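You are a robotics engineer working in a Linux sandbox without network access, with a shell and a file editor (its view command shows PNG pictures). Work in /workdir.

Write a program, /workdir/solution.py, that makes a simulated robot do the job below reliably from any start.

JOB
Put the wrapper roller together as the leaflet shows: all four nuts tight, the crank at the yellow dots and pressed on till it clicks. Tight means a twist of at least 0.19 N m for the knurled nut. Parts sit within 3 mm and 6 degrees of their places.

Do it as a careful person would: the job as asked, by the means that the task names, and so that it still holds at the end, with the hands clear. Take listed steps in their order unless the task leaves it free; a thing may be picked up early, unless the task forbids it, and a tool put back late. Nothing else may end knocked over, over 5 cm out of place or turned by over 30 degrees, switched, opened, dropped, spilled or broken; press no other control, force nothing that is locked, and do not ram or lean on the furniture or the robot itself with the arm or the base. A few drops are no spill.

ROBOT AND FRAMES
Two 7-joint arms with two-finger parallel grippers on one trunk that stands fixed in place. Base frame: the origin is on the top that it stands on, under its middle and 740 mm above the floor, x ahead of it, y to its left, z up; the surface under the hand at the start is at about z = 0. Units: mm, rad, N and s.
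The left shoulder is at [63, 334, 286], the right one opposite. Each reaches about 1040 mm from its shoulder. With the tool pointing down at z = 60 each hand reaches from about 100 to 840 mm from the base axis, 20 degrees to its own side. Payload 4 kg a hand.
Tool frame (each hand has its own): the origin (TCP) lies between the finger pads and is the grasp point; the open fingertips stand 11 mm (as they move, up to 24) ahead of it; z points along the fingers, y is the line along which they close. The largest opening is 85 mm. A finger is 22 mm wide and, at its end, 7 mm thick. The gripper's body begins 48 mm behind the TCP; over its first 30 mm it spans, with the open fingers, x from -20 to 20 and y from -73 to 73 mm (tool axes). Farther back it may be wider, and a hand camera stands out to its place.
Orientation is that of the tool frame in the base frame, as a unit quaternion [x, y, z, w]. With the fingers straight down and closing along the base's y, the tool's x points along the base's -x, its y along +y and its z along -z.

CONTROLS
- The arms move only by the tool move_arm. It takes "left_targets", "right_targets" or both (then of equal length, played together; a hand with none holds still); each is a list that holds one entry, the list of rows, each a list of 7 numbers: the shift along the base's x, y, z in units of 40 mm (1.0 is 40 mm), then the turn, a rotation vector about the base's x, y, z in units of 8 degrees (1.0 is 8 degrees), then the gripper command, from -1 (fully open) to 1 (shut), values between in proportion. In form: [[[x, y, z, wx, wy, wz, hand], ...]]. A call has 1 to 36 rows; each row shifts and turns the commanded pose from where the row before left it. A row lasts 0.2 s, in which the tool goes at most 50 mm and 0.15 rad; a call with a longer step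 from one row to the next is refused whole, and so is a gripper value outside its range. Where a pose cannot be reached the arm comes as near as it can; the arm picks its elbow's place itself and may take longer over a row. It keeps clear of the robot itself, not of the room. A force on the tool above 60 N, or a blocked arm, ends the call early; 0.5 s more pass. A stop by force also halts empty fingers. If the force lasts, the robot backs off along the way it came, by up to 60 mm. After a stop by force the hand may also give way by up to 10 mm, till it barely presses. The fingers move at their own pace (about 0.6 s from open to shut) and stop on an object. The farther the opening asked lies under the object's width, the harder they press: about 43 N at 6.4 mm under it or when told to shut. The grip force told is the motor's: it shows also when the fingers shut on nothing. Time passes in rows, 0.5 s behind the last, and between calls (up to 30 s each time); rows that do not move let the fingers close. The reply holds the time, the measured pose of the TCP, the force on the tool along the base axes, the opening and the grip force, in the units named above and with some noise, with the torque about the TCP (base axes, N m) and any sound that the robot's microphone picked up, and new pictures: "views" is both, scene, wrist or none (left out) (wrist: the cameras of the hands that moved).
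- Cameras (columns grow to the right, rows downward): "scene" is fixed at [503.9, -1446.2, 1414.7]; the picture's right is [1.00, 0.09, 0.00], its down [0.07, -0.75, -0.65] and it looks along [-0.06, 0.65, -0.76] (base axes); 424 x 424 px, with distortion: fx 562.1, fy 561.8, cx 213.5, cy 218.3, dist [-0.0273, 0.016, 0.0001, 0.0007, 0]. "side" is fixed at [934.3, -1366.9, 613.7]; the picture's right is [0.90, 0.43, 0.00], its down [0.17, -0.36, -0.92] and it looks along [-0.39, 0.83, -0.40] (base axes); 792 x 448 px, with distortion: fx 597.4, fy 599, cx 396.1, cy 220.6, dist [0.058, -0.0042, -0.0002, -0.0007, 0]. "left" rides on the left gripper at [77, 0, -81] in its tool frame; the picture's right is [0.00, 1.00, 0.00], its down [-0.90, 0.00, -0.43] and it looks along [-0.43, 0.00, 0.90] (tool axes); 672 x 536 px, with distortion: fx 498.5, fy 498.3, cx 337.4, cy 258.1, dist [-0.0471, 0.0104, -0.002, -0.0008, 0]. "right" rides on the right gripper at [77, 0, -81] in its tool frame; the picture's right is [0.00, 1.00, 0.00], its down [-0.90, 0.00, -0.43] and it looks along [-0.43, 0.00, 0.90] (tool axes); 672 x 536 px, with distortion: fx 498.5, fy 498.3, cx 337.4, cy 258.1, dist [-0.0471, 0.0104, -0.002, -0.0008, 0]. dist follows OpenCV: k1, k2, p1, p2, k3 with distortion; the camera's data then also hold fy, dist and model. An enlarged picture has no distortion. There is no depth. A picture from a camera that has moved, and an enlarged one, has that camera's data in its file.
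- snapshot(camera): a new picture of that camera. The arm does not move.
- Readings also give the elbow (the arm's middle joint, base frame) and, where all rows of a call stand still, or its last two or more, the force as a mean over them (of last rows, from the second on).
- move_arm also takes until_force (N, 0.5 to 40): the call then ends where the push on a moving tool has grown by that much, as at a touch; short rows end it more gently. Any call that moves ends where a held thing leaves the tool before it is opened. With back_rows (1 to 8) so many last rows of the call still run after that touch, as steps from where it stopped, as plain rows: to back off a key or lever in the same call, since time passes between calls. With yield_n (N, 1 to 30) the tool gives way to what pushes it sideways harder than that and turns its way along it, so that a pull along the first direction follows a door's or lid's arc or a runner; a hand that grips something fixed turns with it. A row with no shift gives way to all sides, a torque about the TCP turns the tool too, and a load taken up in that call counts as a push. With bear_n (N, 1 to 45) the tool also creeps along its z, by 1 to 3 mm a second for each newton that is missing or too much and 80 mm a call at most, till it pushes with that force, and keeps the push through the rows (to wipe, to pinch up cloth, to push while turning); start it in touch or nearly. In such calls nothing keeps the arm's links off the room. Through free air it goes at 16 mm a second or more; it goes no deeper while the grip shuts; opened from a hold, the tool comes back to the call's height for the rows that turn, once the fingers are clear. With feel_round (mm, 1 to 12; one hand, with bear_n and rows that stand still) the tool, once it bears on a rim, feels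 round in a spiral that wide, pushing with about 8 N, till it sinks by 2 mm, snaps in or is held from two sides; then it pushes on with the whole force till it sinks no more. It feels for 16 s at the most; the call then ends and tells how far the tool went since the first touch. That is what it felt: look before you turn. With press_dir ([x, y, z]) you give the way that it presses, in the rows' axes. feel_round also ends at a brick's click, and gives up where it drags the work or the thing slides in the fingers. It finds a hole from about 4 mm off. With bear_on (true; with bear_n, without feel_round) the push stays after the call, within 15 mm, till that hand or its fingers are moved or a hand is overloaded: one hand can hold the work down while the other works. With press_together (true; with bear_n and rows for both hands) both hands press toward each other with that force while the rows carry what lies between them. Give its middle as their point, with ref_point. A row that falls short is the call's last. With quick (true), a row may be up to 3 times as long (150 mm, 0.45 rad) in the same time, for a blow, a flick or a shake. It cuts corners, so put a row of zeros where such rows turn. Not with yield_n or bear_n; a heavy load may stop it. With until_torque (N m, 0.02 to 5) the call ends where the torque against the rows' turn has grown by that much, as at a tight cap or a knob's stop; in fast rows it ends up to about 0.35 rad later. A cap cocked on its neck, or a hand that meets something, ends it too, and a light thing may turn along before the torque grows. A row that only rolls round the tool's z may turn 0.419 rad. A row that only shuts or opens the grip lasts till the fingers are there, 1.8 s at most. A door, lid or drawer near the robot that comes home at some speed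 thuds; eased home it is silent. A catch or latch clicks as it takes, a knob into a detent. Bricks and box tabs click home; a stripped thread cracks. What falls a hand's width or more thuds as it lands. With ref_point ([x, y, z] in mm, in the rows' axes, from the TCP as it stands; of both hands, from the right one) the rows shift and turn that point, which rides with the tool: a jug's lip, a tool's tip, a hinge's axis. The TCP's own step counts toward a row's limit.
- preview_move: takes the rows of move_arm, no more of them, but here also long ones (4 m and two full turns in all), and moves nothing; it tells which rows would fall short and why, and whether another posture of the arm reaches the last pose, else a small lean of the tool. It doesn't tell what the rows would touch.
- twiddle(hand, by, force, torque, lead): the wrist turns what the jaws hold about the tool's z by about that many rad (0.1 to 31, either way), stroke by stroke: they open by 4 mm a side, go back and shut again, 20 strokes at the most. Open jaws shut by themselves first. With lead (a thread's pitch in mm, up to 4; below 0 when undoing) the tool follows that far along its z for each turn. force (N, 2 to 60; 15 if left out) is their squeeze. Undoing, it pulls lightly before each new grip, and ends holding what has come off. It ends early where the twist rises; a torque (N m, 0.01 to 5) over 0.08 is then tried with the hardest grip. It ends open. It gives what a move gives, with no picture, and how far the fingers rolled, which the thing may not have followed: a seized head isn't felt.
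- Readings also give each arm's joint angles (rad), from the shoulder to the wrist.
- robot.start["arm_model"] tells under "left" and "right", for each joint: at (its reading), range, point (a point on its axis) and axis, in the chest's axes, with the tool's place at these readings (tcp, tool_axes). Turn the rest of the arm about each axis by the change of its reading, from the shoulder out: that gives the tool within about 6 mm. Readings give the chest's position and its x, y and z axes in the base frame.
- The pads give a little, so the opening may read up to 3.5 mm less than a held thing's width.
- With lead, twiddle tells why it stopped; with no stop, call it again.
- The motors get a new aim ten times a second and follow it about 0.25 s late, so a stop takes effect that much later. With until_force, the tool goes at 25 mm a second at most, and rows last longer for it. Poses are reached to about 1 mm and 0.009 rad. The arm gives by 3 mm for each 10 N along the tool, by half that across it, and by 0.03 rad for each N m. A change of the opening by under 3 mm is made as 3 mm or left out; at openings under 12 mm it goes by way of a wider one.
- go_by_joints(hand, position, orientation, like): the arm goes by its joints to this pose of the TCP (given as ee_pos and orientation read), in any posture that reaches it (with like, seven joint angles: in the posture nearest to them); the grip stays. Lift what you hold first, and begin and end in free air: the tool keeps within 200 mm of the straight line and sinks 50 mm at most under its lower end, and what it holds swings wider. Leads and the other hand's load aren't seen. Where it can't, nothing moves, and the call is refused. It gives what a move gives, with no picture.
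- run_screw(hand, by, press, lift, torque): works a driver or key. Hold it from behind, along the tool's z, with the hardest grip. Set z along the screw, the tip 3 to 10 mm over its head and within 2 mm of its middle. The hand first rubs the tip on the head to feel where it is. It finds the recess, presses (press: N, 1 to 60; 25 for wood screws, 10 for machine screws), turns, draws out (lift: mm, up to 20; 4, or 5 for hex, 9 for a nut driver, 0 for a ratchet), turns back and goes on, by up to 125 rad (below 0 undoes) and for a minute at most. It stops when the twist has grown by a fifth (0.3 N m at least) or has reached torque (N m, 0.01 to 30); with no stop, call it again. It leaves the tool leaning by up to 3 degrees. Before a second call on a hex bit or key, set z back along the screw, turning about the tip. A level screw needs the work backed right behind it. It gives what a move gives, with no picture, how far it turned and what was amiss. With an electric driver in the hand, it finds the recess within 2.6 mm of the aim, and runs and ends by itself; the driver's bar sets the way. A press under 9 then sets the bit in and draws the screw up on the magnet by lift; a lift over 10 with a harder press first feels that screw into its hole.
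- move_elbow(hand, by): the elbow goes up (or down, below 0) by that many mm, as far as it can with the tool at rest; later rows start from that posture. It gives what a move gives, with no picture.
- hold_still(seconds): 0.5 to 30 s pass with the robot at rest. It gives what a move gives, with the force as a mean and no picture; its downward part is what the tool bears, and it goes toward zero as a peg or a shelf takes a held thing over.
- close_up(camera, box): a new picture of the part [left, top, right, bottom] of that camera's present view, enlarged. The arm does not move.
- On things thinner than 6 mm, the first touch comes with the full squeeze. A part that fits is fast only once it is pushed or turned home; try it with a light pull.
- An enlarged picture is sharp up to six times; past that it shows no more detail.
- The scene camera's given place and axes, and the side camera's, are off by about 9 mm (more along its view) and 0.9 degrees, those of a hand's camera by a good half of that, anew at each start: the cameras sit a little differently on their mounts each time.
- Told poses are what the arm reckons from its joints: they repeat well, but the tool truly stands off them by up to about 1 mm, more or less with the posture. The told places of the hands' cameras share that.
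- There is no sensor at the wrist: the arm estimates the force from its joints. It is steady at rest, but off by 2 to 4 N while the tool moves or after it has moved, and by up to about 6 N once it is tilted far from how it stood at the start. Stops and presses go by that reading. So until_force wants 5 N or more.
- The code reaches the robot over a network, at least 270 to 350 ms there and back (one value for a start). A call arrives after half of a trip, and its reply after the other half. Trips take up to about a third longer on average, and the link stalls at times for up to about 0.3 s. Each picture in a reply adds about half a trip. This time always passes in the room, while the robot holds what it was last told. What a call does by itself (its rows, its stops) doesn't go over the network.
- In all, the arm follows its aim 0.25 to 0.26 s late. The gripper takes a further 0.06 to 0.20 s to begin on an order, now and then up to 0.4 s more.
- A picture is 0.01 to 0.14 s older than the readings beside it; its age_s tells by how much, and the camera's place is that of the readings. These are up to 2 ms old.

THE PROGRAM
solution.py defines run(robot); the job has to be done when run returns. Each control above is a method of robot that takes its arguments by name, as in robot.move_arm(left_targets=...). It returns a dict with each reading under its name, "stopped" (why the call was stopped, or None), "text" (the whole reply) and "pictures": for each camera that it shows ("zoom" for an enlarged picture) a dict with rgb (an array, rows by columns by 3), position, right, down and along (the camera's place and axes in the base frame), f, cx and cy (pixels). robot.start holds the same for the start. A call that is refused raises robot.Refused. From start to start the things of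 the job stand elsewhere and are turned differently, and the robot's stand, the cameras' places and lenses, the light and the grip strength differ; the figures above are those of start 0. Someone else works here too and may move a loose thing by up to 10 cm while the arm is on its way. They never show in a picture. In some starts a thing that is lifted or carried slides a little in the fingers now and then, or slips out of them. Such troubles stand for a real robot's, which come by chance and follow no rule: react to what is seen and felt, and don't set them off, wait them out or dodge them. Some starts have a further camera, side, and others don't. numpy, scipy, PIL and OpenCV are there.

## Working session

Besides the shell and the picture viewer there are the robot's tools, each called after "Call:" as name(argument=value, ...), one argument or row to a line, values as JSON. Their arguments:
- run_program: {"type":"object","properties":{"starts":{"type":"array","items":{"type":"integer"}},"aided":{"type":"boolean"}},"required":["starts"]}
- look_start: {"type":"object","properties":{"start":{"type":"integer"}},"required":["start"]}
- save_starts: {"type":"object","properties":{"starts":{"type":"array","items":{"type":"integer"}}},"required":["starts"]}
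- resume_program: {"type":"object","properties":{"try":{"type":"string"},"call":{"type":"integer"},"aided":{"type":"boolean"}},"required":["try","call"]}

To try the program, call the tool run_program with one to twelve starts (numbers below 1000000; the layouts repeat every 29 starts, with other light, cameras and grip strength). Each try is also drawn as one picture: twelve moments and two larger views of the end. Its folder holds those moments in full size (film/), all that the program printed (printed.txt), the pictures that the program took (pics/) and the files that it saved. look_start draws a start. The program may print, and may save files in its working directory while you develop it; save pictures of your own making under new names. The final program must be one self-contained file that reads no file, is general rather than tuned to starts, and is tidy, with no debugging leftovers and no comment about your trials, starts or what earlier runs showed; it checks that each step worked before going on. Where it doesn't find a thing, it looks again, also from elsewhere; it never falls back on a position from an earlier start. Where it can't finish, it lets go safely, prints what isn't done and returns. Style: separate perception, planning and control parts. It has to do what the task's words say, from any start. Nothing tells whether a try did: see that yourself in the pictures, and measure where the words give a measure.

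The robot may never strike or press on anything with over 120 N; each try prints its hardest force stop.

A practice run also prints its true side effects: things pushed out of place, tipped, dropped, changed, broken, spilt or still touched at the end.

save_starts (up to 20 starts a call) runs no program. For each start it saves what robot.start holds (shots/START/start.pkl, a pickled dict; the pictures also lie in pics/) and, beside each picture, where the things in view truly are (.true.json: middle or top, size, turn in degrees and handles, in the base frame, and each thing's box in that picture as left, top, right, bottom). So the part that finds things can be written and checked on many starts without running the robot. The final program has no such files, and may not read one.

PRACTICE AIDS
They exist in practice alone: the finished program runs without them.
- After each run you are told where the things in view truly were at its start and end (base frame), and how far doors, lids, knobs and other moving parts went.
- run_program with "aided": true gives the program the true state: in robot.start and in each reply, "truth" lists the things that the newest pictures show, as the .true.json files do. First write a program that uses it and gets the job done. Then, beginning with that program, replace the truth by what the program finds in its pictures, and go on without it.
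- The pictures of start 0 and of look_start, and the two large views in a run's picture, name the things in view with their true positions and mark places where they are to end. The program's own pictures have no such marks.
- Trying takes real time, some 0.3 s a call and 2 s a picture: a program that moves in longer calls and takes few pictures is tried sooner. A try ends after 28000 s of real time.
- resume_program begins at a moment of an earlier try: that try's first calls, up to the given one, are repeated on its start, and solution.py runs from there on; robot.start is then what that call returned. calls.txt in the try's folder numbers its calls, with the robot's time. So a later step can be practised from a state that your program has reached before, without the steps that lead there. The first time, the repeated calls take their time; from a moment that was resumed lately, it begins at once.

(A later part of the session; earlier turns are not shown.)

```bash
cd /workdir; cat src/d_finding.py
```

```text
def plate_grey(views, plate):
    """The plate's colour, against which all other colours are judged."""
    return np.median(np.vstack([v.rgb[v.silhouette(plate) & ~v.silhouette(v.hand)] for v in views]), 0)


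def paint_mask(view, paint, grey):
    """The pixels that have one of the parts' colours."""
    hue, depth, light = cv2.cvtColor(view.smooth / grey.astype(np.float32), cv2.COLOR_RGB2HSV).transpose(2, 0, 1)
    if paint == "red":
        return ((hue < 14) | (hue > 345)) & (depth > 0.35)
    if paint == "brass":
        return (hue > 28) & (hue < 72) & ((depth > 0.56) | (hue > 46) & (depth > 0.24) & (light > 1.2))
    if paint == "wood":
        return (hue > 28) & (hue < 42) & (depth > 0.27) & (depth < 0.58)
    if paint == "blue":
        return (hue > 195) & (hue < 245) & (depth > 0.3)
    if paint == "black":
        return (depth < 0.27) & (light < 0.85)
    size = int(13 * view.scale(view.cast(view.middle, 0)[0])) | 1
    around = cv2.morphologyEx(light, cv2.MORPH_CLOSE, cv2.getStructuringElement(cv2.MORPH_ELLIPSE, (size, size)))
    return (depth < 0.3) & (light < 0.72 * around)


def upward(up):
    """The turn that brings a direction to the top."""
    return pose(turn=Rotation.align_vectors([Z], [up])[0].as_matrix())


def resting(kind, up, spot, yaw):
    """A part on the table with its middle over a spot, and one of its directions upward."""
    shape, turn = PARTS[kind].shape, spin(Z, yaw) @ upward(up)
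    shift = np.r_[spot[:2] - place(turn, shape.centre)[:2], -place(turn, shape.corners)[:, 2].min()]
    return Body(shape, pose(shift) @ turn, kind)


def tilt_of(body):
    """How far a part would have to be tipped to lie as it is laid out."""
    return min(np.arccos(np.clip((body.pose @ inverse(turn))[2, 2], -1, 1)) for turn in PARTS[body.kind].turns)


def slide(view, guesses, spread, tolerance):
    """Slide the outlines of some bodies over the picture, up to spread mm; gives them best first."""
    scale = view.scale(guesses[0].centre)
    stride = max(1, int(round(tolerance * scale)))
    shifts = np.arange(-int(spread * scale / stride), int(spread * scale / stride) + 1) * stride
    maps = np.array([cv2.dilate(m, np.ones((2 * stride - 1,) * 2)) for m in view.edge_maps])
    maps = np.pad(maps - 0.6 * maps.mean(0), ((0, 0), (1, 1), (1, 1)))
    found = []
    for body in guesses:
        _, pixels, normals = view.trace(body, everywhere=True)
        keep = slice(None, None, len(pixels) // 120 + 1)
        which = direction_bins(normals[keep])
        columns, rows = (np.clip(np.round(pixels[keep, i, None] + shifts).astype(int) + 1, 0, view.size[i] + 1)
                         for i in (0, 1))
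        scores = maps[which[:, None, None], rows[:, :, None], columns[:, None]].mean(0)
        row, column = np.unravel_index(scores.argmax(), scores.shape)
        spot = view.cast(view.project(body.centre) + shifts[[column, row]], body.centre[2])[0]
        found.append((-scores.max(), len(found), body.at(pose(spot - body.centre) @ body.pose)))
    return [body for _, _, body in sorted(found)]


def best_fit(view, guesses, spread, blockers, leeway=ON_TABLE):
    """The best of some guesses, slid over the picture and refined: (support, body)."""
    tolerance = min(0.065 * guesses[0].shape.radius, 5)
    fits = [refine([view], guess, leeway, 2 * tolerance + 1, blockers, rounds=5)
            for guess in slide(view, guesses, spread, tolerance)[:4]]
    return max(((view.support(fit, blockers), fit) for fit in fits), key=lambda pair: pair[0])


def stray_paint(view, kind, grey, known):
    """Where a view shows a part's paint, and which pixels lie clear of some known bodies."""
    free = np.ones(view.rgb.shape[:2], np.uint8)
    for body in [view.hand] + known:
        free[view.silhouette(body)] = 0
    return paint_mask(view, PARTS[kind].paint, grey), cv2.erode(free, np.ones((5, 5))) > 0


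def find_parts(view, kind, rests, grey, known, allowed):
    """Parts of one kind that a view shows on the table beside the known bodies, at spots that a test allows."""
    part = PARTS[kind]
    painted, free = stray_paint(view, kind, grey, known)
    left = (painted & free).astype(np.float32)
    blur = 0.5 * part.patch * view.scale(view.cast(view.middle, 0)[0])
    found = []
    for _ in range(25):
        _, peak, _, pixel = cv2.minMaxLoc(cv2.GaussianBlur(left, (0, 0), blur))
        if peak < 0.3:
            break
        cv2.circle(left, pixel, int(2.5 * blur), 0, -1)
        fits = []
        for up in rests:
            symmetry = sum(turn[2, 2] > 0.99 for turn in part.turns) if abs(up[2]) > 0.99 else 1
            guesses = [resting(kind, up, np.zeros(3), yaw) for yaw in np.arange(0, 2 * np.pi / symmetry, 7.5 * DEG)]
            spot = view.cast(pixel, place(guesses[0].pose, part.mark)[2])[0]
            if allowed(spot):
                guesses = [guess.at(pose(spot - place(guess.pose, part.mark)) @ guess.pose) for guess in guesses]
                fits.append(best_fit(view, guesses, part.spread, known))
        support, body = max(fits, key=lambda pair: pair[0], default=(0, None))
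        if support > part.proof[0] and view.sight(body, known) > 0.7 and not any(body.overlaps(b) for b in known + found):
            inside = view.silhouette(body) & free
            if np.sum(painted & inside) > part.proof[1] * np.sum(inside):
                found.append(body)
                left[cv2.dilate(inside.astype(np.uint8), np.ones((7, 7))) > 0] = 0
    return found


def joint_fit(views, guess, known, reach):
    """A body fitted freely to several views: (support, body)."""
    body = refine(views, guess, np.r_[[reach] * 3, [reach / guess.shape.radius] * 3], reach, known, rounds=8)
    sights = np.array([view.sight(body, known) for view in views])
    supports = np.array([view.support(body, known) for view in views])
    return float(sights @ supports / max(sights.sum(), 0.5 * len(views))), body


def paint_points(views, kind, grey, known, centre, count):
    """Points in the room round a centre where several views show a part's paint, each with its best view."""
    part = PARTS[kind]
    pitch = min(part.patch / 2, 6)
    side = np.arange(-140, 141, pitch)
    points = np.stack(np.meshgrid(side + centre[0], side + centre[1], np.arange(5, ROD_TOP, pitch)), -1).reshape(-1, 3)
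    alike = [body for body in known if body.kind in PARTS and PARTS[body.kind].paint == part.paint]
    votes = []
    for view in views:
        painted, free = stray_paint(view, kind, grey, alike)
        density = cv2.GaussianBlur((painted & free).astype(np.float32), (0, 0), 0.5 * part.patch * view.scale(centre))
        pixels = view.project(points)
        columns, rows = np.clip(np.round(pixels).astype(int), 0, view.size - 1).T
        votes.append(density[rows, columns] * view.contains(pixels))
    votes = np.array(votes)
    scores = np.sort(votes, 0)[-2:].prod(0) * (0.3 + votes.min(0))
    likely = np.flatnonzero(scores > 0.01)
    likely = likely[np.argsort(-scores[likely])][:20000]
    likely = likely[np.min([body.distance(points[likely]) for body in known], 0) > 1]
    for _ in range(count):
        if len(likely):
            best = likely[0]
            yield points[best], views[votes[:, best].argmax()]
            likely = likely[norm(points[likely] - points[best]) > 1.2 * part.patch + 6]


def attitudes(kind):
    """Turns that cover all the ways in which a part may lie."""
    part = PARTS[kind]
    count = 130 if part.spindle is None else 50 + 8 * int(part.shape.radius)
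    height, angle = 1 - (2 * np.arange(count) + 1) / count, np.arange(count) * np.pi * (3 - np.sqrt(5))
    ups = np.c_[np.sqrt(1 - height ** 2) * np.cos(angle), np.sqrt(1 - height ** 2) * np.sin(angle), height]
    if part.spindle is not None:
        return [inverse(upward(up)) @ upward(part.spindle) for up in ups]
    return [spin(Z, yaw) @ upward(up) for up in [*ups, *part.rests] for yaw in np.arange(0, 360, 18) * DEG]


def find_fallen(views, kind, grey, known, centre, guesses):
    """A part that lies in any way near a centre, or as one of some guesses has it; None if it is not seen."""
    part, turns = PARTS[kind], attitudes(kind)

    def agreement(body, like):
        return sum(view.evidence(body, like) for view in views)

    def possible(body):
        return body.corners[:, 2].min() > -4 and min(body.gap_to(other, 0.0) for other in known) > -5

    fits = [joint_fit(views, guess, known, 3) for guess in guesses]
    for point, view in paint_points(views, kind, grey, known, centre, int(np.clip(5000 / len(turns), 3, 20))):
        if fits and max(support for support, _ in fits) > part.proof[0] + 0.05:
            break
        bodies = [Body(part.shape, pose(point - place(turn, part.mark)) @ turn, kind) for turn in turns]
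        bodies = [body for body in bodies if body.corners[:, 2].min() > -0.3 * part.spread - 8]
        tolerance = min(0.12 * part.shape.radius, 6)
        for body in slide(view, bodies, 0.7 * part.spread, tolerance)[:len(turns) // 100 + 3]:
            ray = unit(body.centre - view.eye) * part.spread
            shifted = [body.at(pose(share * ray) @ body.pose) for share in np.linspace(-0.8, 0.8, 9)]
            fit = joint_fit(views, max(shifted, key=lambda guess: agreement(guess, body)), known, 1.5 * tolerance)[1]
            if possible(fit):
                fits.append(joint_fit(views, fit, known, 2))
    support, body = max(fits, key=lambda pair: pair[0], default=(0, None))
    log("  fallen", kind, round(support, 2), body and body.centre, body and body.pose[2, :3])
    return settled(body) if support > 0.8 * part.proof[0] else None


def settled(body):
    """A part's measured pose, tidied: a round part turned its usual way up, one on the table laid flat."""
    part = PARTS[body.kind]
    if part.spindle is not None:
        options = [body.pose @ spin(part.spindle, angle) for angle in np.arange(360) * DEG]
        body = body.at(max(options, key=lambda option: option[2, :3] @ (Z if part.spindle[0] else X)))
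    up = max(part.rests, key=lambda up: body.pose[2, :3] @ up)
    flat = resting(body.kind, up, body.centre, heading(body.pose @ inverse(upward(up))))
    return flat if norm(flat.corners - body.corners).max() < 3 else body


def find_leaflet(views, plate):
    """The leaflet on its stand behind the plate."""
    guesses = [Body(LEAFLET, plate.pose @ pose((x, LEAFLET_Y, 0)), "leaflet") for x in range(-120, 121, 8)]
    views = sorted(views, key=lambda view: -view.sight(guesses[len(guesses) // 2]))[:4]

    def evidence(body):
        return sum(view.pulls(body, 4 * view.scale(body.centre))[3].sum() for view in views)

    return refine(views, max(guesses, key=evidence), reach=8)


def find_rollers(view, plate, grey):
    """The cradle and the rollers in it, as far as a view shows them."""
    guesses = [Body(CRADLE, plate.pose @ pose((0, CRADLE_Y, 0)) @ spin(Z, yaw * DEG), "cradle") for yaw in range(-12, 13, 3)]
    support, cradle = best_fit(view, guesses, 60, [])
    berths = [cradle.pose @ pose((0, y * CRADLE_PITCH / 2, CRADLE_AXIS)) @ turn for y in (-1, 1) for turn in HALF_TURN]
    found = [cradle]
    for kind in ("drive roller", "pressure roller"):
        painted = paint_mask(view, PARTS[kind].paint, grey)
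        gears = [painted[view.silhouette(Body(GEAR, berth))] for berth in berths]
        shares = [gear.mean() if len(gear) else 0 for gear in gears]
        guess = Body(PARTS[kind].shape, berths[int(np.argmax(shares))], kind)
        found.append(refine([view], guess, np.array([5, 1, 1e-3, 1e-5, 1e-5, 0.01]), 5, [cradle], guess.pose[:3, :3]))
        if max(shares) < 0.25 or view.support(found[-1], [cradle]) < PARTS[kind].proof[0]:
            found.pop()
    return found if support > 0.4 else []


def sighted(view, body, blockers):
    """A loose part where a view shows it, near where it was thought to be; None if it is not there."""
    for guesses, spread in (([body], 0), ([body.at(nudged(body.pose, np.r_[np.zeros(5), a * DEG], body.centre))
                                           for a in range(-15, 16, 5)], 12)):
        support, seen = best_fit(view, guesses, spread, blockers)
        if support > 0.7 * PARTS[body.kind].proof[0]:
            return seen
    return None


def held_pose(view, expected, blockers):
    """A held part as a view shows it. It can slide and swing between the pads, but hardly across them."""
    tool = view.hand.pose
    pads = place(tool, 14 * Z)

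    def fitted(guess):
        fit = refine([view], guess, np.array([0.7, 0.7, 2, 0.012, 0.08, 0.012]), 2.5, blockers, tool[:3, :3], 8, pads)
        return view.support(fit, blockers), fit

    support, held = fitted(expected)
    slid = [expected.at(nudged(expected.pose, np.r_[tool[:3, :3] @ (x, 0, z), angle * DEG * tool[:3, 1]], pads))
            for x, z, angle in itertools.product(range(-9, 10, 3), range(-6, 13, 3), range(-21, 22, 7))]
    slid.sort(key=lambda guess: -view.evidence(guess, expected))
    rival_support, rival = max(map(fitted, slid[:5]), key=lambda pair: pair[0])
    if rival_support > support + 0.1: log("   rival", round(support, 2), round(rival_support, 2), pose_error(held.pose, rival.pose))
    return rival if rival_support > support + 0.12 else held


def seat_in_view(view, world, step, held):
    """A step's seat as this view shows its guides."""
    blockers = world.bodies() + [held]
    plate = refine([view], world.plate, np.array([1, 1, 0.7, 0.002, 0.002, 0.004]), 1.5,
                   [body for body in blockers if body is not world.plate])
    shift = plate.pose @ inverse(world.plate.pose)
    errors = []
    for name in step.guides:
        known = world.fitted[name]
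        guide = refine([view], known.at(shift @ known.pose), np.array([1, 1, 0.3, 0.005, 0.005, 0.02]), 1.5,
                       [body for body in blockers if body is not known])
        errors.append(place(inverse(plate.pose), guide.pose[:3, 3]) - next(s for s in STEPS if s.name == name).seat[:3, 3])
        log("   guide", errors[-1], rotation_between(known.pose, guide.pose) / DEG, round(view.support(guide, [b for b in blockers if b is not known]), 2))
    log("   plate", plate.pose[:3, 3] - world.plate.pose[:3, 3], rotation_between(world.plate.pose, plate.pose) / DEG,
        round(view.support(plate, [b for b in blockers if b is not world.plate]), 2))
    return plate.pose @ pose(np.mean(errors, 0) * (1, 1, 0) if errors else np.zeros(3)) @ step.seat


def misplacement(body, seat):
    """How far a part is from a seat, as the shift of its middle and the tilt (or turn) that matters."""
    part = PARTS[body.kind]
    shift = body.centre - place(seat, part.shape.centre)
    if part.spindle is not None:
        return shift, np.arccos(np.clip(body.pose[:3, :3] @ part.spindle @ seat[:3, :3] @ part.spindle, -1, 1))
    if body.kind == "crank":
        return (body.pose - seat)[:3, 3], np.arccos(np.clip(body.pose[:3, 0] @ seat[:3, 0], -1, 1))
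    return shift, min(norm(rotation_between(body.pose, seat @ turn)) for turn in part.turns)


def hanging_crank(view, seat, blockers):
    """The crank on its shaft, swung as a view shows it."""
    guesses = [Body(PARTS["crank"].shape, seat @ spin(X, angle * DEG), "crank") for angle in range(-45, 46, 5)]
    fits = [refine([view], guess, np.array([2, 0.5, 0.3, 0.1, 0.005, 0.005]), 3, blockers, seat[:3, :3], 6, seat[:3, 3])
            for guess in guesses]
    return max(fits, key=lambda fit: view.support(fit, blockers))


def covered(view, spots, blockers):
    """On which spots of the table a view would have shown a part."""
    inside = view.contains(view.project(spots), 45) & (unit(view.eye - spots)[:, 2] > 0.65)
    for offset in (0 * Z, (20, 0, 5), (-20, 0, 5), (0, 20, 5), (0, -20, 5)):
        inside &= view.shows(spots + offset + Z, blockers if offset[2] == 0 else ())
    return inside
```

```bash
cd /workdir; cat src/e_planning.py
```

```text
# ======================================================================================
# PLANNING: what the arm can reach, and along which way
# ======================================================================================

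def tool_pose(position, facing, lean=0.0):
    """The tool with its camera facing a compass direction; a lean above 0 points the fingers that way too."""
    return pose(position) @ spin(Z, facing) @ spin(Y, -lean) @ TOOL_DOWN


class Kinematics:
    """One arm's joints, from the model that the robot tells."""

    def __init__(self, start, side):
        model = start["arm_model"][side]
        chest = pose(start["chest position"], np.array(start["chest axes"], float).T)
        self.at, self.limits = np.array(model["at"]), np.array(model["range"])
        self.points = place(chest, model["point"])
        self.axes = unit(np.array(model["axis"]) @ chest[:3, :3].T)
        self.tool = chest @ pose(model["tcp"], Rotation.from_matrix(np.array(model["tool_axes"]).T).as_matrix())
        self.shoulder = np.r_[self.points[0, :2], self.points[1, 2]]
        self.upper_arm, self.forearm = norm(self.points[3] - self.points[1]), norm(self.points[5] - self.points[3])
        self.hand_length = norm(self.tool[:3, 3] - self.points[5])
        self.spans = [np.sqrt(self.upper_arm ** 2 + self.forearm ** 2 + 2 * self.upper_arm * self.forearm * np.cos(bend))
                      for bend in self.limits[3, ::-1]]

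    def wrist(self, tool):
        return tool[:3, 3] - self.hand_length * tool[:3, 2]

    def slack(self, tool):
        """How far the wrist is from the nearest and the farthest that it can be from the shoulder."""
        span = norm(self.wrist(tool) - self.shoulder)
        return min(span - self.spans[0], self.spans[1] - span)

    def forward(self, joints):
        """The tool's pose, and each joint's point and axis."""
        carried, points, axes = np.eye(4), [], []
        for point, axis, turn in zip(self.points, self.axes, joints - self.at):
            points.append(place(carried, point))
            axes.append(carried[:3, :3] @ axis)
            turned = spin(axis, turn)
            turned[:3, 3] = point - turned[:3, :3] @ point
            carried = carried @ turned
        return carried @ self.tool, np.array(points), np.array(axes)

    def solve(self, tool, seed, margin=0.04):
        """Joint angles near a seed that reach a pose, or None."""
        joints = np.array(seed, float)
        for _ in range(60):
            now, points, axes = self.forward(joints)
            error = np.r_[tool[:3, 3] - now[:3, 3], 300 * rotation_between(now, tool)]
            if norm(error) < 1:
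                return joints
            jacobian = np.c_[np.cross(axes, now[:3, 3] - points), 300 * axes].T
            step = jacobian.T @ np.linalg.solve(jacobian @ jacobian.T + 100 * np.eye(6), error)
            joints = np.clip(joints + step * min(1, 0.4 / np.abs(step).max()), *(self.limits + (margin, -margin)).T)
        return None

    def posture(self, tool):
        """A posture for a pose with the elbow up and the joints far from their ends, or None."""
        if self.slack(tool) < 0:
            return None
        bearing = np.arctan2(*(self.wrist(tool) - self.shoulder)[1::-1]) * np.sign(self.axes[0, 2])
        found = [self.solve(tool, [bearing, 0.6, 0, 1.5, roll, 1.0, twist])
                 for roll, twist in ((0, 0), (0, -2), (0, 2), (-1.3, 0), (1.3, 0))]
        found = [joints for joints in found if joints is not None]
        return min(found, key=lambda joints: norm(joints[[2, 2, 4, 6]])) if found else None

    def polar(self, tool):
        """A pose as seen from the shoulder: bearing, radius, height, lean (two numbers) and twist."""
        x, y, z = tool[:3, 3] - self.shoulder * (1, 1, 0)
        local = spin(Z, -np.arctan2(y, x)) @ tool @ TOOL_DOWN
        lean = unit(np.cross(Z, local[:3, 2])) * np.arccos(np.clip(local[2, 2], -1, 1))
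        twist = heading(pose(turn=-lean) @ local) % (2 * np.pi)
        return np.array([np.arctan2(y, x), np.hypot(x, y), z, lean[0], lean[1], twist])

    def from_polar(self, values):
        bearing, radius, z, lean_x, lean_y, twist = values
        return (pose(self.shoulder * (1, 1, 0)) @ spin(Z, bearing) @ pose((radius, 0, z), (lean_x, lean_y, 0))
                @ spin(Z, twist) @ TOOL_DOWN)

    def strain(self, tool):
        """From 0 to 1, how near the last joint comes to its end, which lies where the camera faces outward."""
        return float(np.clip(1 - abs(wrap(self.polar(tool)[5])) / (50 * DEG), 0, 1))

    def swings(self, start, goal):
        """Ways from pose to pose round the shoulder; the first ones keep the last joint off its end."""
        a, b = self.polar(start), self.polar(goal)
        other = b - np.r_[np.zeros(5), 2 * np.pi * np.sign(b[5] - a[5])]
        for end in (b, other):
            middle = (a + end) / 2
            for via in (middle, np.r_[end[0], a[1], middle[2:]], np.r_[a[0], end[1], middle[2:]],
                        np.r_[np.clip(middle[0], -0.8, 0.8), 330, middle[2:]]):
                path = []
                for first, last in ((a, via), (via, end)):
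                    count = int(np.ceil(max(np.abs((last - first) / (0.2, 100, 100, 0.3, 0.3, 0.6)).max(), 1)))
                    path += [self.from_polar(first + (last - first) * k / count) for k in range(1, count + 1)]
                yield path

    def within_reach(self, tool, spare=12.0):
        """A pose, drawn toward the shoulder or pushed off it as far as the arm needs."""
        offset = self.wrist(tool) - self.shoulder
        span = np.clip(norm(offset), self.spans[0] + spare, self.spans[1] - spare)
        radius = np.sqrt(max(span ** 2 - offset[2] ** 2, 0))
        return pose(np.r_[unit(offset[:2]) * radius - offset[:2], 0]) @ tool

    def effort(self, tool):
        """A cost for holding a pose; infinite out of reach."""
        slack = self.slack(tool)
        return np.inf if slack < 6 else 1.5 * self.strain(tool) + 0.5 * max(0, 1 - slack / 40)


def between(a, b, share):
    return pose(a[:3, 3] + share * (b[:3, 3] - a[:3, 3]), share * rotation_between(a, b)) @ pose(turn=a[:3, :3])


def subdivided(path, stride=35.0):
    """The poses along a path after its first, at most a stride apart."""
    poses = []
    for a, b in zip(path, path[1:]):
        count = int(np.ceil(max(norm(b[:3, 3] - a[:3, 3]), 150 * norm(rotation_between(a, b)), 1) / stride))
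        poses += [between(a, b, k / count) for k in range(1, count + 1)]
    return poses


def backed(tool, distance):
    return tool @ pose(-distance * Z)


def over_nut(nut, tool):
    """The tool upright on a nut, facing as it does."""
    return tool_pose(nut[:3, 3] + (2 + tip_reach(25)) * Z, heading(tool @ spin(Z, -np.pi / 2)) + np.pi / 2)


def hand_at(tool, opening):
    return Body(hand_shape(int(min(round(opening), FULL_OPENING))), tool)


def clearance(mover, bodies):
    return min([mover.gap_to(body) for body in bodies] + [30.0])


@dataclass
class World:
    """What is known to stand where."""
    room: list
    plate: Body = None
    loose: list = field(default_factory=list)
    fitted: dict = field(default_factory=dict)

    def bodies(self, *without):
        known = self.room + [self.plate] + self.loose + list(self.fitted.values())
        return [body for body in known if body is not None and body not in without]

    def missing(self):
        """The kinds of which fewer are known than the steps need."""
        known = [body.kind for body in self.bodies()]
        return [kind for kind in PARTS if known.count(kind) < sum(step.kind == kind for step in STEPS)]

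    def on_bench(self, point):
        x, y, _ = place(inverse(self.plate.pose), point).T
        return (np.abs(x) < 560) & (np.abs(y) < 400)

    def spots(self, pitch):
        """Points on the table about the plate, with nothing known on them."""
        spots = place(self.plate.pose, [(x, y, 0) for x in np.arange(-510, 511, pitch) for y in np.arange(-360, 361, pitch)])
        return spots[np.min([body.distance(spots + 5 * Z) for body in self.bodies()], 0) > 8]


@dataclass
class Grasp:
    """The tool's pose in a part's frame, the part's width there and the opening to come with."""
    tool: np.ndarray
    width: float
    opening: float
    cost: float


class Planner:
    """Chooses viewpoints, grasps, places to put things and the ways between them."""

    LEANS = np.array([0, -10, 10, -20, 20, -32, 32, -45, 45, -55]) * DEG
    TRAVEL_HEIGHT = ROD_TOP + 18

    def __init__(self, kinematics, world):
        self.kinematics, self.world = kinematics, world
        self.failed = []

    def effort(self, tool):
        """A cost for working at a pose; it grows with each failure there."""
        alike = sum(norm(tool[:3, 3] - other[:3, 3]) < 9 and norm(rotation_between(tool, other)) < 7 * DEG
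                    for other in self.failed)
        return self.kinematics.effort(tool) + 2.0 * alike

    def viewpoints(self, mount, target, distance, facing, best_lean):
        """Tool poses from which the camera sees a point, first those that face and lean most nearly as asked."""
        found = []
        for way, lean, stretch in itertools.product(np.arange(0, 360, 20) * DEG, np.array([-22, -10, 2, 14, 26]) * DEG,
                                                    (1, 0.8)):
            tool = tool_pose((0, 0, 0), way, lean)
            tool[:3, 3] = target - place(tool @ mount, (0, 0, distance * stretch))
            cost = abs(lean - best_lean) + 3 * (1 - stretch) + 0.25 * abs(wrap(way - facing)) + self.kinematics.effort(tool)
            if np.isfinite(cost) and self.kinematics.slack(tool) > 20 and tool[2, 3] > self.TRAVEL_HEIGHT + 15:
                found.append((cost, len(found), tool))
        for _, _, tool in sorted(found):
            eye, bodies = place(tool, mount[:3, 3]), self.world.bodies()
            near = [body for body in bodies if body.distance(target[None])[0] > 5]
            if not any(body.hides(eye, target[None], 3)[0] for body in near) and self.room_for(tool, 85, bodies) > 25:
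                yield tool

    @staticmethod
    def room_for(tool, opening, bodies, load=None):
        """The least gap between the hand with its load and some bodies; below 0 if the hand meets the table."""
        hand = hand_at(tool, opening)
        if hand.corners[:, 2].min() < 0.8:
            return -1.0
        return min([clearance(hand, bodies)] + ([clearance(load.at(tool @ load.pose), bodies)] if load else []))

    def routes(self, start, goal, opening, load):
        """Ways from pose to pose over the top of everything, that keep clear of all known bodies."""
        def lifted(tool, extra):
            movers = [hand_at(tool, opening)] + ([load.at(tool @ load.pose)] if load else [])
            rise = self.TRAVEL_HEIGHT + extra - min(mover.corners[:, 2].min() for mover in movers)
            return pose(max(rise, 0) * Z) @ tool

        bodies = self.world.bodies()
        needed = min([12.0] + [self.room_for(tool, opening, bodies, load) - 2 for tool in (start, goal)])
        for extra in (0, 70, 180):
            first, last = (self.kinematics.within_reach(lifted(tool, extra)) for tool in (start, goal))
            for swing in self.kinematics.swings(first, last):
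                path = [start, first] + [self.kinematics.within_reach(lifted(tool, extra)) for tool in swing] + [goal]
                if all(self.room_for(tool, opening, bodies, load) >= needed for tool in subdivided(path)):
                    yield path[1:]

    def holds(self, body):
        """All grasps from above of a part as it lies, whatever the arm's reach and whatever stands round it."""
        for lean, pinch, side in itertools.product(self.LEANS, PARTS[body.kind].pinches, (-1, 1)):
            axis, foot = body.pose[:3, :3] @ pinch.axis, place(body.pose, pinch.point)
            slant = np.arcsin(np.clip(axis[2], -1, 1))
            if abs(slant) < 40 * DEG:
                level = body.at(nudged(body.pose, np.r_[np.zeros(3), slant * unit(np.cross(Z, axis))], foot))
                edge = 9 * np.clip(lean / (40 * DEG), -1, 1)
                foot[2] = max(foot[2] - pinch.depth, level.corners[:, 2].min() + 2 + 12 * abs(slant))
                foot[2] += (11 - abs(edge)) * abs(np.sin(lean))
                tool = tool_pose(foot, np.arctan2(axis[1], axis[0]) + side * np.pi / 2, lean)
                tool = tool @ pose((-edge, 0, -tip_reach(pinch.width)))
                yield Grasp(inverse(level.pose) @ tool, pinch.width, pinch.width, pinch.cost + 2.5 * abs(lean))

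    def grasps(self, body):
        """The grasps of a part that the arm can reach, the easiest first."""
        found = [replace(grasp, cost=grasp.cost + self.effort(body.pose @ grasp.tool)) for grasp in self.holds(body)]
        return sorted((grasp for grasp in found if np.isfinite(grasp.cost)), key=lambda grasp: grasp.cost)

    @staticmethod
    def way_out(body, tool):
        """How a gripped part is lifted: off the table along the fingers, off anything else straight up."""
        if body.corners[:, 2].min() > 5:
            return [pose(height * Z) @ tool for height in (6, 30, 65)]
        return [pose(6 * Z) @ backed(tool, distance) for distance in (0, 30, 65)]

    def usable(self, body, grasp, others):
        """The grasp with the opening that leaves most room to go in and out, or None if there is no room."""
        tool = body.pose @ grasp.tool
        load = body.at(inverse(grasp.tool))
        for play, needed in ((20, 8), (14, 4), (9, 2)):
            opening = min(grasp.width + play, FULL_OPENING)
            room = min(self.room_for(backed(tool, distance), opening, others) for distance in (0, 30, 65))
            if room >= needed and hand_at(tool, opening).gap_to(body) > 0.5:
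                way_out = self.way_out(body, tool)[1:]
                carried = min(clearance(load.at(stage @ load.pose), others) for stage in way_out)
                if carried > min(2, clearance(body, others) - 1) and self.room_for(way_out[0], grasp.width, others) > 0:
                    return Grasp(grasp.tool, grasp.width, opening, grasp.cost + (20 - play) / 20)
        return None

    def fitting(self, step, grasp, others):
        """With a grasp, the best of a part's poses for letting it go at its seat: (cost, its turn) or None."""
        found = []
        for turn in PARTS[step.kind].turns:
            tool = self.world.plate.pose @ step.seat @ step.release @ turn @ grasp.tool
            way = self.world.plate.pose[:3, :3] @ step.way
            stages = [pose(way * share * (step.entry + 5)) @ tool for share in (0, 0.3, 0.6, 1)]
            lean = np.arccos(np.clip(-tool[2, 2], -1, 1))
            cost = max(map(self.effort, stages))
            if step.kind == "nut":
                cost = max(cost, self.kinematics.effort(over_nut(self.world.plate.pose @ step.seat, tool)))
            if lean < 36 * DEG and np.isfinite(cost):
                found.append((cost, len(found), turn, stages))
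        for cost, _, turn, stages in sorted(found):
            room = min(self.room_for(tool, grasp.width + 5, others) for tool in stages)
            if room > 0.5:
                return cost + 0.5 * max(0, 1 - room / 5), turn
        return None

    def direct(self, body, step, others):
        """The best grasp that takes a part straight to its seat: (cost, grasp) or None."""
        best = None
        for grasp in self.grasps(body):
            if best and grasp.cost >= best[0]:
                break
            fit = self.fitting(step, grasp, others)
            grasp = fit and self.usable(body, grasp, others)
            if grasp and (not best or grasp.cost + fit[0] < best[0]):
                best = grasp.cost + fit[0], grasp
        return best

    def serves(self, step):
        """Whether the arm can do a step at all, given a part that lies well."""
        part = resting(step.kind, PARTS[step.kind].rests[0], np.zeros(3), 0)
        others = self.world.bodies(*self.world.loose)
        fits = (self.fitting(step, grasp, others) for grasp in self.holds(part))
        return any(fit and fit[0] < 3 for fit in fits)

    def free_spots(self, body, taker):
        """Roomy spots on the table within easy reach of this arm and of the taker, the best first."""
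        spots, others = self.world.spots(35), self.world.bodies(body)
        room = np.min([other.distance(spots + 10 * Z) for other in others], 0) - body.shape.radius
        strain = np.max([np.abs(norm((spots - p.kinematics.shoulder)[:, :2]) - 420) for p in (self, taker)], 0)
        x, y, _ = place(inverse(self.world.plate.pose), spots).T
        cost = strain / 200 + (strain / 200) ** 4 + norm(spots - body.centre) / 600 - np.minimum(room, 50) / 25
        safe = (room > 8) & (np.abs(x) < 380) & (y > -230) & (y < 200) & (norm((spots - body.centre)[:, :2]) > 50)
        return spots[safe][np.argsort(cost[safe])]

    def shelf(self, body, grasp, step, taker):
        """How to put a part down from a grasp, upright or nearer to it, for a taker to fetch it.

        Gives the part as it comes to rest and its pose for letting it go, or None. A part that is gripped
        across its top and bottom is let go on its edge, so that it falls onto its bottom.
        """
        others, jaws = self.world.bodies(body), grasp.tool[:3, 1]
        rests = [up for up in PARTS[body.kind].rests if abs(jaws @ up) < 0.2 or abs(jaws @ up) > 0.9 < abs(up[2])]
        rests.sort(key=lambda up: tilt_of(resting(body.kind, up, np.zeros(3), 0)))
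        trials = 6
        for up, spot in itertools.product(rests, self.free_spots(body, taker)[:10]):
            if step and tilt_of(resting(body.kind, up, spot, 0)) > max(tilt_of(body) - 0.5, 0.1):
                break
            edge = unit(up - np.sign(grasp.tool[0, 2]) * X) if abs(jaws @ up) > 0.9 else up
            options = [resting(body.kind, edge, spot, yaw) for yaw in np.arange(0, 360, 30) * DEG]
            for release in sorted(options, key=lambda option: self.effort(option.pose @ grasp.tool))[:6]:
                tool = release.pose @ grasp.tool
                if trials and tool[2, 2] < -0.5 and self.effort(tool) < 0.5 and self.usable(release, grasp, others):
                    put = resting(body.kind, up, spot, heading(release.pose @ inverse(upward(up))))
                    if step is None or tilt_of(put) > 0.1 or taker.direct(put, step, others):
                        return put, release.pose
                    trials -= 1
        return None

    def relay(self, body, step, taker):
        """How to take a part to a better place on the table: (grasp, how to put it down) or None."""
        others = self.world.bodies(body)
        usable = filter(None, (self.usable(body, grasp, others) for grasp in self.grasps(body)))
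        for grasp in itertools.islice(usable, 14):
            put = self.shelf(body, grasp, step, taker)
            if put:
                return grasp, put
        return None

    def blockers(self, body):
        """The loose neighbours without which a part could be gripped, the nearest first."""
        near = [other for other in self.world.loose if other is not body and other.gap_to(body, 80) < 80]
        for other in sorted(near, key=lambda other: other.gap_to(body, 80)):
            if any(self.usable(body, grasp, self.world.bodies(body, other)) for grasp in self.grasps(body)):
                yield other
```

```bash
cd /workdir; cat src/f_control.py src/h_job.py; cat x_dev.py
```

```text
# ======================================================================================
# CONTROL: moving one arm and its gripper
# ======================================================================================

class Setback(Exception):
    """A step did not work out; it may be tried again."""


class Lost(Setback):
    """A part is not where it was thought to be; it should lie near a spot, and may have fallen there."""

    def __init__(self, message, kind, spot, fallen=True):
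        super().__init__(message)
        self.kind, self.spot, self.fallen = kind, spot * (1, 1, 0), fallen


class Arm:
    """One arm: what it last read, where it was told to be, and its moves."""

    def __init__(self, robot, side):
        self.robot, self.side = robot, side
        self.reading = robot.start
        self.kinematics = Kinematics(robot.start, side)
        self.aim = self.tool
        self.command = -1.0
        self.heard = ""

    def _call(self, control, **arguments):
        self.reading = getattr(self.robot, control)(**arguments)
        self.heard += str(self.reading.get("heard") or "")
        if self.reading.get("heard"): log("   HEARD", self.reading["heard"])
        return self.reading["stopped"]

    def read(self, name):
        return np.array(self.reading[f"{self.side}_{name}"], float)

    @property
    def tool(self):
        return pose(self.read("ee_pos"), Rotation.from_quat(self.read("orientation")).as_matrix())

    @property
    def gap(self):
        return float(self.read("finger_gap"))

    def _rows(self, path, stride=np.inf, turn=np.inf):
        rows = []
        for a, b in zip([self.aim] + path, path):
            shift, rotation = b[:3, 3] - a[:3, 3], rotation_between(a, b)
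            count = int(max(1, np.ceil(norm(shift) / stride), np.ceil(norm(rotation) / turn)))
            rows += [[*(shift / count / 40).tolist(), *(rotation / count / (8 * DEG)).tolist(), self.command]] * count
        return rows

    def _play(self, rows, **options):
        return self._call("move_arm", **{f"{self.side}_targets": [rows]}, **options)

    def _stay(self, count, **options):
        return self._play([[0.0] * 6 + [self.command]] * count, **options)

    def reaches(self, path):
        """Whether the robot says that it can follow a path from where it is."""
        try:
            reply = self.robot.preview_move(**{f"{self.side}_targets": [self._rows(path)]})
        except self.robot.Refused:
            return False
        if "fall short" in reply["text"]: log("   preview", reply["text"][:300])
        return "fall short" not in reply["text"]

    def follow(self, path, stride=44.0, **options):
        """Go through some poses; gives the reason if it was stopped."""
        rows, stopped = self._rows(path, stride, 0.14), None
        for first in range(0, len(rows), 36):
            stopped = stopped or self._play(rows[first:first + 36], **options)
        self.aim = path[-1]
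        if stopped: log("   stopped", stopped)
        if stopped or norm(self.tool[:3, 3] - self.aim[:3, 3]) > 5:
            self.rest()
            self.aim = self.tool
        return stopped

    def rest(self, seconds=0.5):
        self._call("hold_still", seconds=seconds)

    def settle(self, goal):
        """Creep up on a pose nearby until the readings agree with it."""
        self.follow([nudged(self.aim, pose_error(self.tool, goal), self.aim[:3, 3])] * 3, 8)
        for _ in range(3):
            error = pose_error(self.tool, goal)
            if norm(error[:2]) < 0.45 and abs(error[2]) < 0.7 and norm(error[3:]) < 0.4 * DEG:
                break
            self.follow([nudged(self.aim, 0.7 * error, self.aim[:3, 3])] * 3, 8)

    def feel(self, way, width, force=8):
        """Bear on a rim and feel round for the opening."""
        self._stay(2, bear_n=force, feel_round=width, press_dir=way.tolist())
        log("   feel", self.reading["stopped"])
        self.rest()
        self.aim = self.tool

    def bear(self, way, force):
        """Push along a way with a force."""
        self._stay(3, bear_n=force, press_dir=way.tolist())
        self.rest()
        self.aim = self.tool

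    def open_to(self, opening):
        self.command = float(np.clip(1 - 2 * opening / FULL_OPENING, -1, 1))
        self._stay(1)

    def screw(self, angle, torque):
        """Turn a nut down, stroke by stroke; gives how far the fingers rolled and why they stopped."""
        stopped = self._call("twiddle", hand=self.side, by=angle, force=15, torque=torque, lead=THREAD_PITCH)
        self.aim = self.tool
        return float(self.reading.get("fingers rolled", 0)), stopped or ""

    def take_posture(self, joints, goal=None):
        """Go by the joints into a posture; gives whether it got there."""
        goal = self.kinematics.forward(joints)[0] if goal is None else goal
        try:
            stopped = self._call("go_by_joints", hand=self.side, position=goal[:3, 3].tolist(), like=joints.tolist(),
                                 orientation=Rotation.from_matrix(goal[:3, :3]).as_quat().tolist())
        except self.robot.Refused:
            return False
        self.aim = self.tool
        return not stopped

    def repose(self, goal):
        """Go to a pose by the joints, into a good posture for it."""
        joints = self.kinematics.posture(goal)
        return joints is not None and self.take_posture(joints, goal)


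class Job:
    """The whole assembly."""

    def __init__(self, robot):
        self.world = World([])
        self.right, self.left = (Hand(robot, side, self.world) for side in ("right", "left"))
        shoulders = [hand.arm.kinematics.shoulder for hand in (self.right, self.left)]
        self.world.room.append(Body(stand_shape(shoulders), np.eye(4), "stand"))
        self.hand = self.right
        self.grey = None

    def use(self, hand):
        """Go on with this hand, the other one out of the way."""
        if hand is not self.hand:
            log("USE", hand.side)
            self.hand.park()
            self.hand = hand
        hand.unpark()
        if not hand.calibrated:
            hand.calibrate(self.world.plate)

    def find_workplace(self):
        """Find the plate, calibrate the camera on it, and find what stands behind it."""
        hand, world = self.hand, self.world
        for spot in ((380, -300, 0), (300, -220, 0), (330, -380, 0), (420, -220, 0), (250, -300, 0), (450, -400, 0)):
            view = hand.look_at(np.array(spot, float), 470, 90 * DEG)
            plate = view and find_plate(view, world.room)
            if plate:
                break
        else:
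            raise Setback("the plate was not found")
        world.plate, views = hand.calibrate(plate)
        self.grey = plate_grey(views, world.plate)
        wall = Body(WALL, world.plate.pose @ pose(LEAFLET_Y * Y), "wall")
        world.room.append(wall)
        for facing in (105, 60, 150):
            view = hand.look_at(place(world.plate.pose, (0, CRADLE_Y, 40)), 400, heading(world.plate.pose) + facing * DEG)
            found = find_rollers(view, world.plate, self.grey) if view else []
            views += [view] if view else []
            if len(found) == 3:
                break
        else:
            raise Setback("the rollers were not found")
        world.room += [found[0], find_leaflet(views, world.plate)]
        world.loose += found[1:]
        return views

    def notice(self, view, all_rests):
        """Add the missing parts that a view shows."""
        world = self.world
        for kind in ("frame", "ramp", "block", "bar", "crank", "nut", "drive roller", "pressure roller"):
            if kind in world.missing():
                rests = PARTS[kind].rests
                rests = rests if all_rests or kind == "crank" else rests[:1]
                world.loose += find_parts(view, kind, rests, self.grey, world.bodies(), world.on_bench)

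    def survey(self, centre, radius, views=(), all_rests=False):
        """Look over the table about a point until no part is missing."""
        world = self.world
        spots = world.spots(30)
        spots = spots[norm((spots - centre)[:, :2]) < radius]
        views = list(views)
        for _ in range(20):
            for view in views:
                self.notice(view, all_rests)
            for view in views:
                spots = spots[~covered(view, spots, world.bodies())]
            spots = spots[np.min([body.distance(spots + 5 * Z) for body in world.bodies()], 0) > 8]
            log("survey", len(spots), world.missing())
            if not world.missing() or not len(spots):
                return
            weights = np.exp(-2 * (norm(spots - centre) / radius) ** 2)
            target = spots[np.argmax((norm(spots[:, None] - spots) < 150) @ weights)]
            views = list(filter(None, [self.hand.look_at(target, 430)]))
            spots = spots[norm(spots - target) > (45 if views else 100)]

    def examine(self, lost, step):
        """Look from several sides for a part that fell; it may have gone into its seat or onto its guides."""
        world, hand = self.world, self.hand
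        facing = heading(hand.arm.aim @ TOOL_DOWN)
        views = [hand.look_at(lost.spot + 45 * Z, 320, facing + turn * DEG, -10 * DEG) for turn in (0, 110, -110)]
        views, known = list(filter(None, views)), world.bodies()
        seat = world.plate.pose @ step.seat
        guesses = []
        if lost.kind == step.kind != "crank" and norm((lost.spot - seat[:3, 3])[:2]) < 60:
            guesses = [Body(PARTS[step.kind].shape, pose(height * Z) @ seat, step.kind)
                       for height in np.arange(0, step.entry + step.release[2, 3] + 3, 3)]
        body = find_fallen(views, lost.kind, self.grey, known, lost.spot, guesses) if len(views) > 1 else None
        if body:
            shift, tilt = misplacement(body, seat)
            guided = guesses and norm(shift[:2]) < 3 and tilt < 6 * DEG
            log("  examined", shift, tilt / DEG)
            if guided and step.kind == "nut" and abs(shift[2] - THREAD_LENGTH) < 3:
                hand.run_down(step)
            elif guided and step.kind != "nut" and abs(shift[2]) < 2.5:
                world.fitted[step.name] = body.at(seat)
            else:
                world.loose.append(body)
        return views

    def search(self, lost, step):
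        """Look for what is missing, first where it was lost, then all over the table."""
        world = self.world
        views = []
        if lost:
            self.hand.clear_off()
            views = self.examine(lost, step) if lost.fallen else []
        if world.missing():
            self.use(self.right)
            if lost:
                self.survey(lost.spot, 260 if lost.fallen else 160, views, lost.fallen)
        for all_rests in (False, True):
            if step.kind in world.missing() and not any(body.kind == step.kind for body in world.loose):
                self.survey(world.plate.centre * (1, 1, 0), 620, all_rests=all_rests)

    def attempt(self, step):
        """Fetch a part for a step and fit it, or else move something so that one can be fetched."""
        world = self.world
        hands = (self.right, self.left)
        parts = [body for body in world.loose if body.kind == step.kind]
        for taker in (hand for hand in hands if hand.planner.serves(step)):
            plans = [(plan[0] + norm(body.centre - world.plate.centre) / 1000, plan[1], body) for body in parts
                     for plan in [taker.planner.direct(body, step, world.bodies(body))] if plan]
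            if plans:
                _, grasp, body = min(plans, key=lambda plan: plan[0])
                self.use(taker)
                taker.pick(body, grasp)
                return taker.insert(step)
            errands = itertools.chain(((body, step) for body in parts),
                                      ((other, None) for body in parts for other in self.right.planner.blockers(body)))
            for body, purpose in errands:
                for hand in hands:
                    plan = hand.planner.relay(body, purpose, taker.planner)
                    if plan:
                        log("  RELAY", body.kind, hand.side, plan[1][0].centre)
                        self.use(hand)
                        hand.pick(body, plan[0])
                        return hand.put_down(*plan[1])
        raise Setback(f"no {step.kind} can be gripped")

    def set_aside(self):
        """Put down whatever the hand still holds."""
        hand = self.hand
        if hand.load:
            put = hand.planner.shelf(hand.load.at(hand.arm.tool @ hand.load.pose), hand.grasp, None, hand.planner)
            if put is None:
                raise Setback(f"there is no place to put the {hand.load.kind} down")
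            hand.put_down(*put)

    def prepare(self):
        self.left.park()
        views = self.find_workplace()
        self.survey(self.world.plate.centre * (1, 1, 0), 620, views)

    def do(self, step):
        """Do one step, recovering from what goes wrong on the way."""
        clue, reason = None, ""
        for _ in range(16):
            try:
                self.set_aside()
                if clue or not any(body.kind == step.kind for body in self.world.loose):
                    lost, clue = clue, None
                    self.search(lost, step)
                if step.name not in self.world.fitted:
                    self.attempt(step)
            except Lost as lost:
                log("LOST", lost)
                clue, reason = lost, lost
            except Setback as setback:
                log("SETBACK", setback)
                reason = setback
            if step.name in self.world.fitted:
                return
        raise Setback(reason)
import pickle,time,json,os,sys,traceback,random
np.set_printoptions(precision=2,suppress=True,linewidth=200)
CFG=json.load(open('/workdir/cfg.json'))
START=int(os.getcwd().split('start')[-1])
_log=open('log.txt','w'); _trace=open('trace.txt','w'); G={}
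def log(*w):
    print(*[round(float(x),2) if isinstance(x,(float,np.floating)) else x for x in w],file=_log,flush=True)
    if w[0] in('LOST','SETBACK') and 'job' in G: save(G['job'],G['robot'],'e%d'%G['robot'].n)
class Counted:
    def __init__(s,robot,n=0):
        s.r,s.n,s.start,s.Refused=robot,n,robot.start,robot.Refused; s.last=robot.start
        s.rng=random.Random(START); s.drops=CFG.get('chaos',0) if START>=CFG.get('chaos_from',1000) else 0
    def __getattr__(s,name):
        f=getattr(s.r,name)
        def call(**k):
            job=G.get('job'); h=job and job.hand
            if s.drops and h and h.load and name=='move_arm' and len(k)==1 and s.last[h.side+'_finger_gap']>h.width-4 and s.rng.random()<CFG.get('rate',0.04):
                rows=k[h.side+'_targets'][0]; cut=s.rng.randrange(len(rows)); s.drops-=1; s.n+=3
                f(**{h.side+'_targets':[rows[:cut]+[[0]*6+[rows[0][6]]]]}); r=f(**{h.side+'_targets':[[[0]*6+[1-2*(h.width+6)/85]]*4]})
                log('CHAOS',h.load.kind,r[h.side+'_ee_pos'],'call',s.n)
                r=f(**{h.side+'_targets':[[[0]*6+[rows[0][6]]]]}); r['stopped']=r['stopped'] or 'the held thing left the tool'; s.last=r; return r
            s.n+=1
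            r=f(**k)
            if 'time_s' in r:
                s.last=r; d=h.side if h else 'right'
                print(s.n,name,r['time_s'],r[d+'_ee_pos'],r[d+'_joint angles'],r[d+'_finger_gap'],r[d+'_gripper_force'],r[d+'_wrist_force'],str(r['stopped'])[:60],file=_trace,flush=True)
            return r
        return call
SH={'stand':None,'plate':PLATE,'cradle':CRADLE,'leaflet':LEAFLET,'wall':WALL,**{k:p.shape for k,p in PARTS.items()}}
def enc(b): return b and (b.kind,b.pose)
def dec(e): return e and Body(SH[e[0]],e[1],e[0])
def save(job,robot,tag):
    w=job.world
    d=dict(n=robot.n,room=[enc(b) for b in w.room[1:]],plate=enc(w.plate),loose=[enc(b) for b in w.loose],fitted={k:enc(b) for k,b in w.fitted.items()},grey=job.grey,side=job.hand.side,
      hands={h.side:dict(err=h.mount_error,load=enc(h.load),width=h.width,aim=h.arm.aim,command=h.arm.command,reading={k:v for k,v in robot.last.items() if k!='pictures'}) for h in (job.left,job.right)},start=robot.start)
    pickle.dump(d,open(f'ck_{tag}.pkl','wb')); log('== CHECKPOINT',tag,'call',robot.n,'t',robot.last['time_s'],'real',round(time.time()-T0))
def restore(robot,path):
    d=pickle.load(open(path,'rb')); now=robot.start; robot.start=d['start']; robot.n=d['n']; job=Job(robot); w=job.world
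    w.room+=[dec(e) for e in d['room']]; w.plate=dec(d['plate']); w.loose+=[dec(e) for e in d['loose']]; w.fitted.update({k:dec(e) for k,e in d['fitted'].items()}); job.grey=d['grey']
    for h in (job.left,job.right):
        e=d['hands'][h.side]; h.mount_error,h.load,h.width=e['err'],dec(e['load']),e['width']; h.arm.command,h.arm.reading=e['command'],now; robot.last=now; h.arm.aim=h.arm.tool; h.calibrated=norm(h.mount_error[:3,3])>0
        if h.side==d['side']: job.hand=h
    return job
T0=time.time()
def run(robot):
    robot=Counted(robot); G['robot']=robot
    try:
        if CFG.get('resume'): job=G['job']=restore(robot,'/workdir/runs/'+CFG['resume'])
        else: job=G['job']=Job(robot); job.prepare(); save(job,robot,'0')
        for i,step in enumerate(STEPS[:CFG.get('steps',99)]):
            if step.name not in job.world.fitted:
                log('STEP',step.name,'call',robot.n); job.do(step); save(job,robot,str(i+1))
        if CFG.get('extra'): exec(open('/workdir/'+CFG['extra']).read(),dict(globals(),job=job,robot=robot))
        else: job.hand.park()
    except Exception as e:
        log(traceback.format_exc()[-900:]); print('FAILED',repr(e))
```

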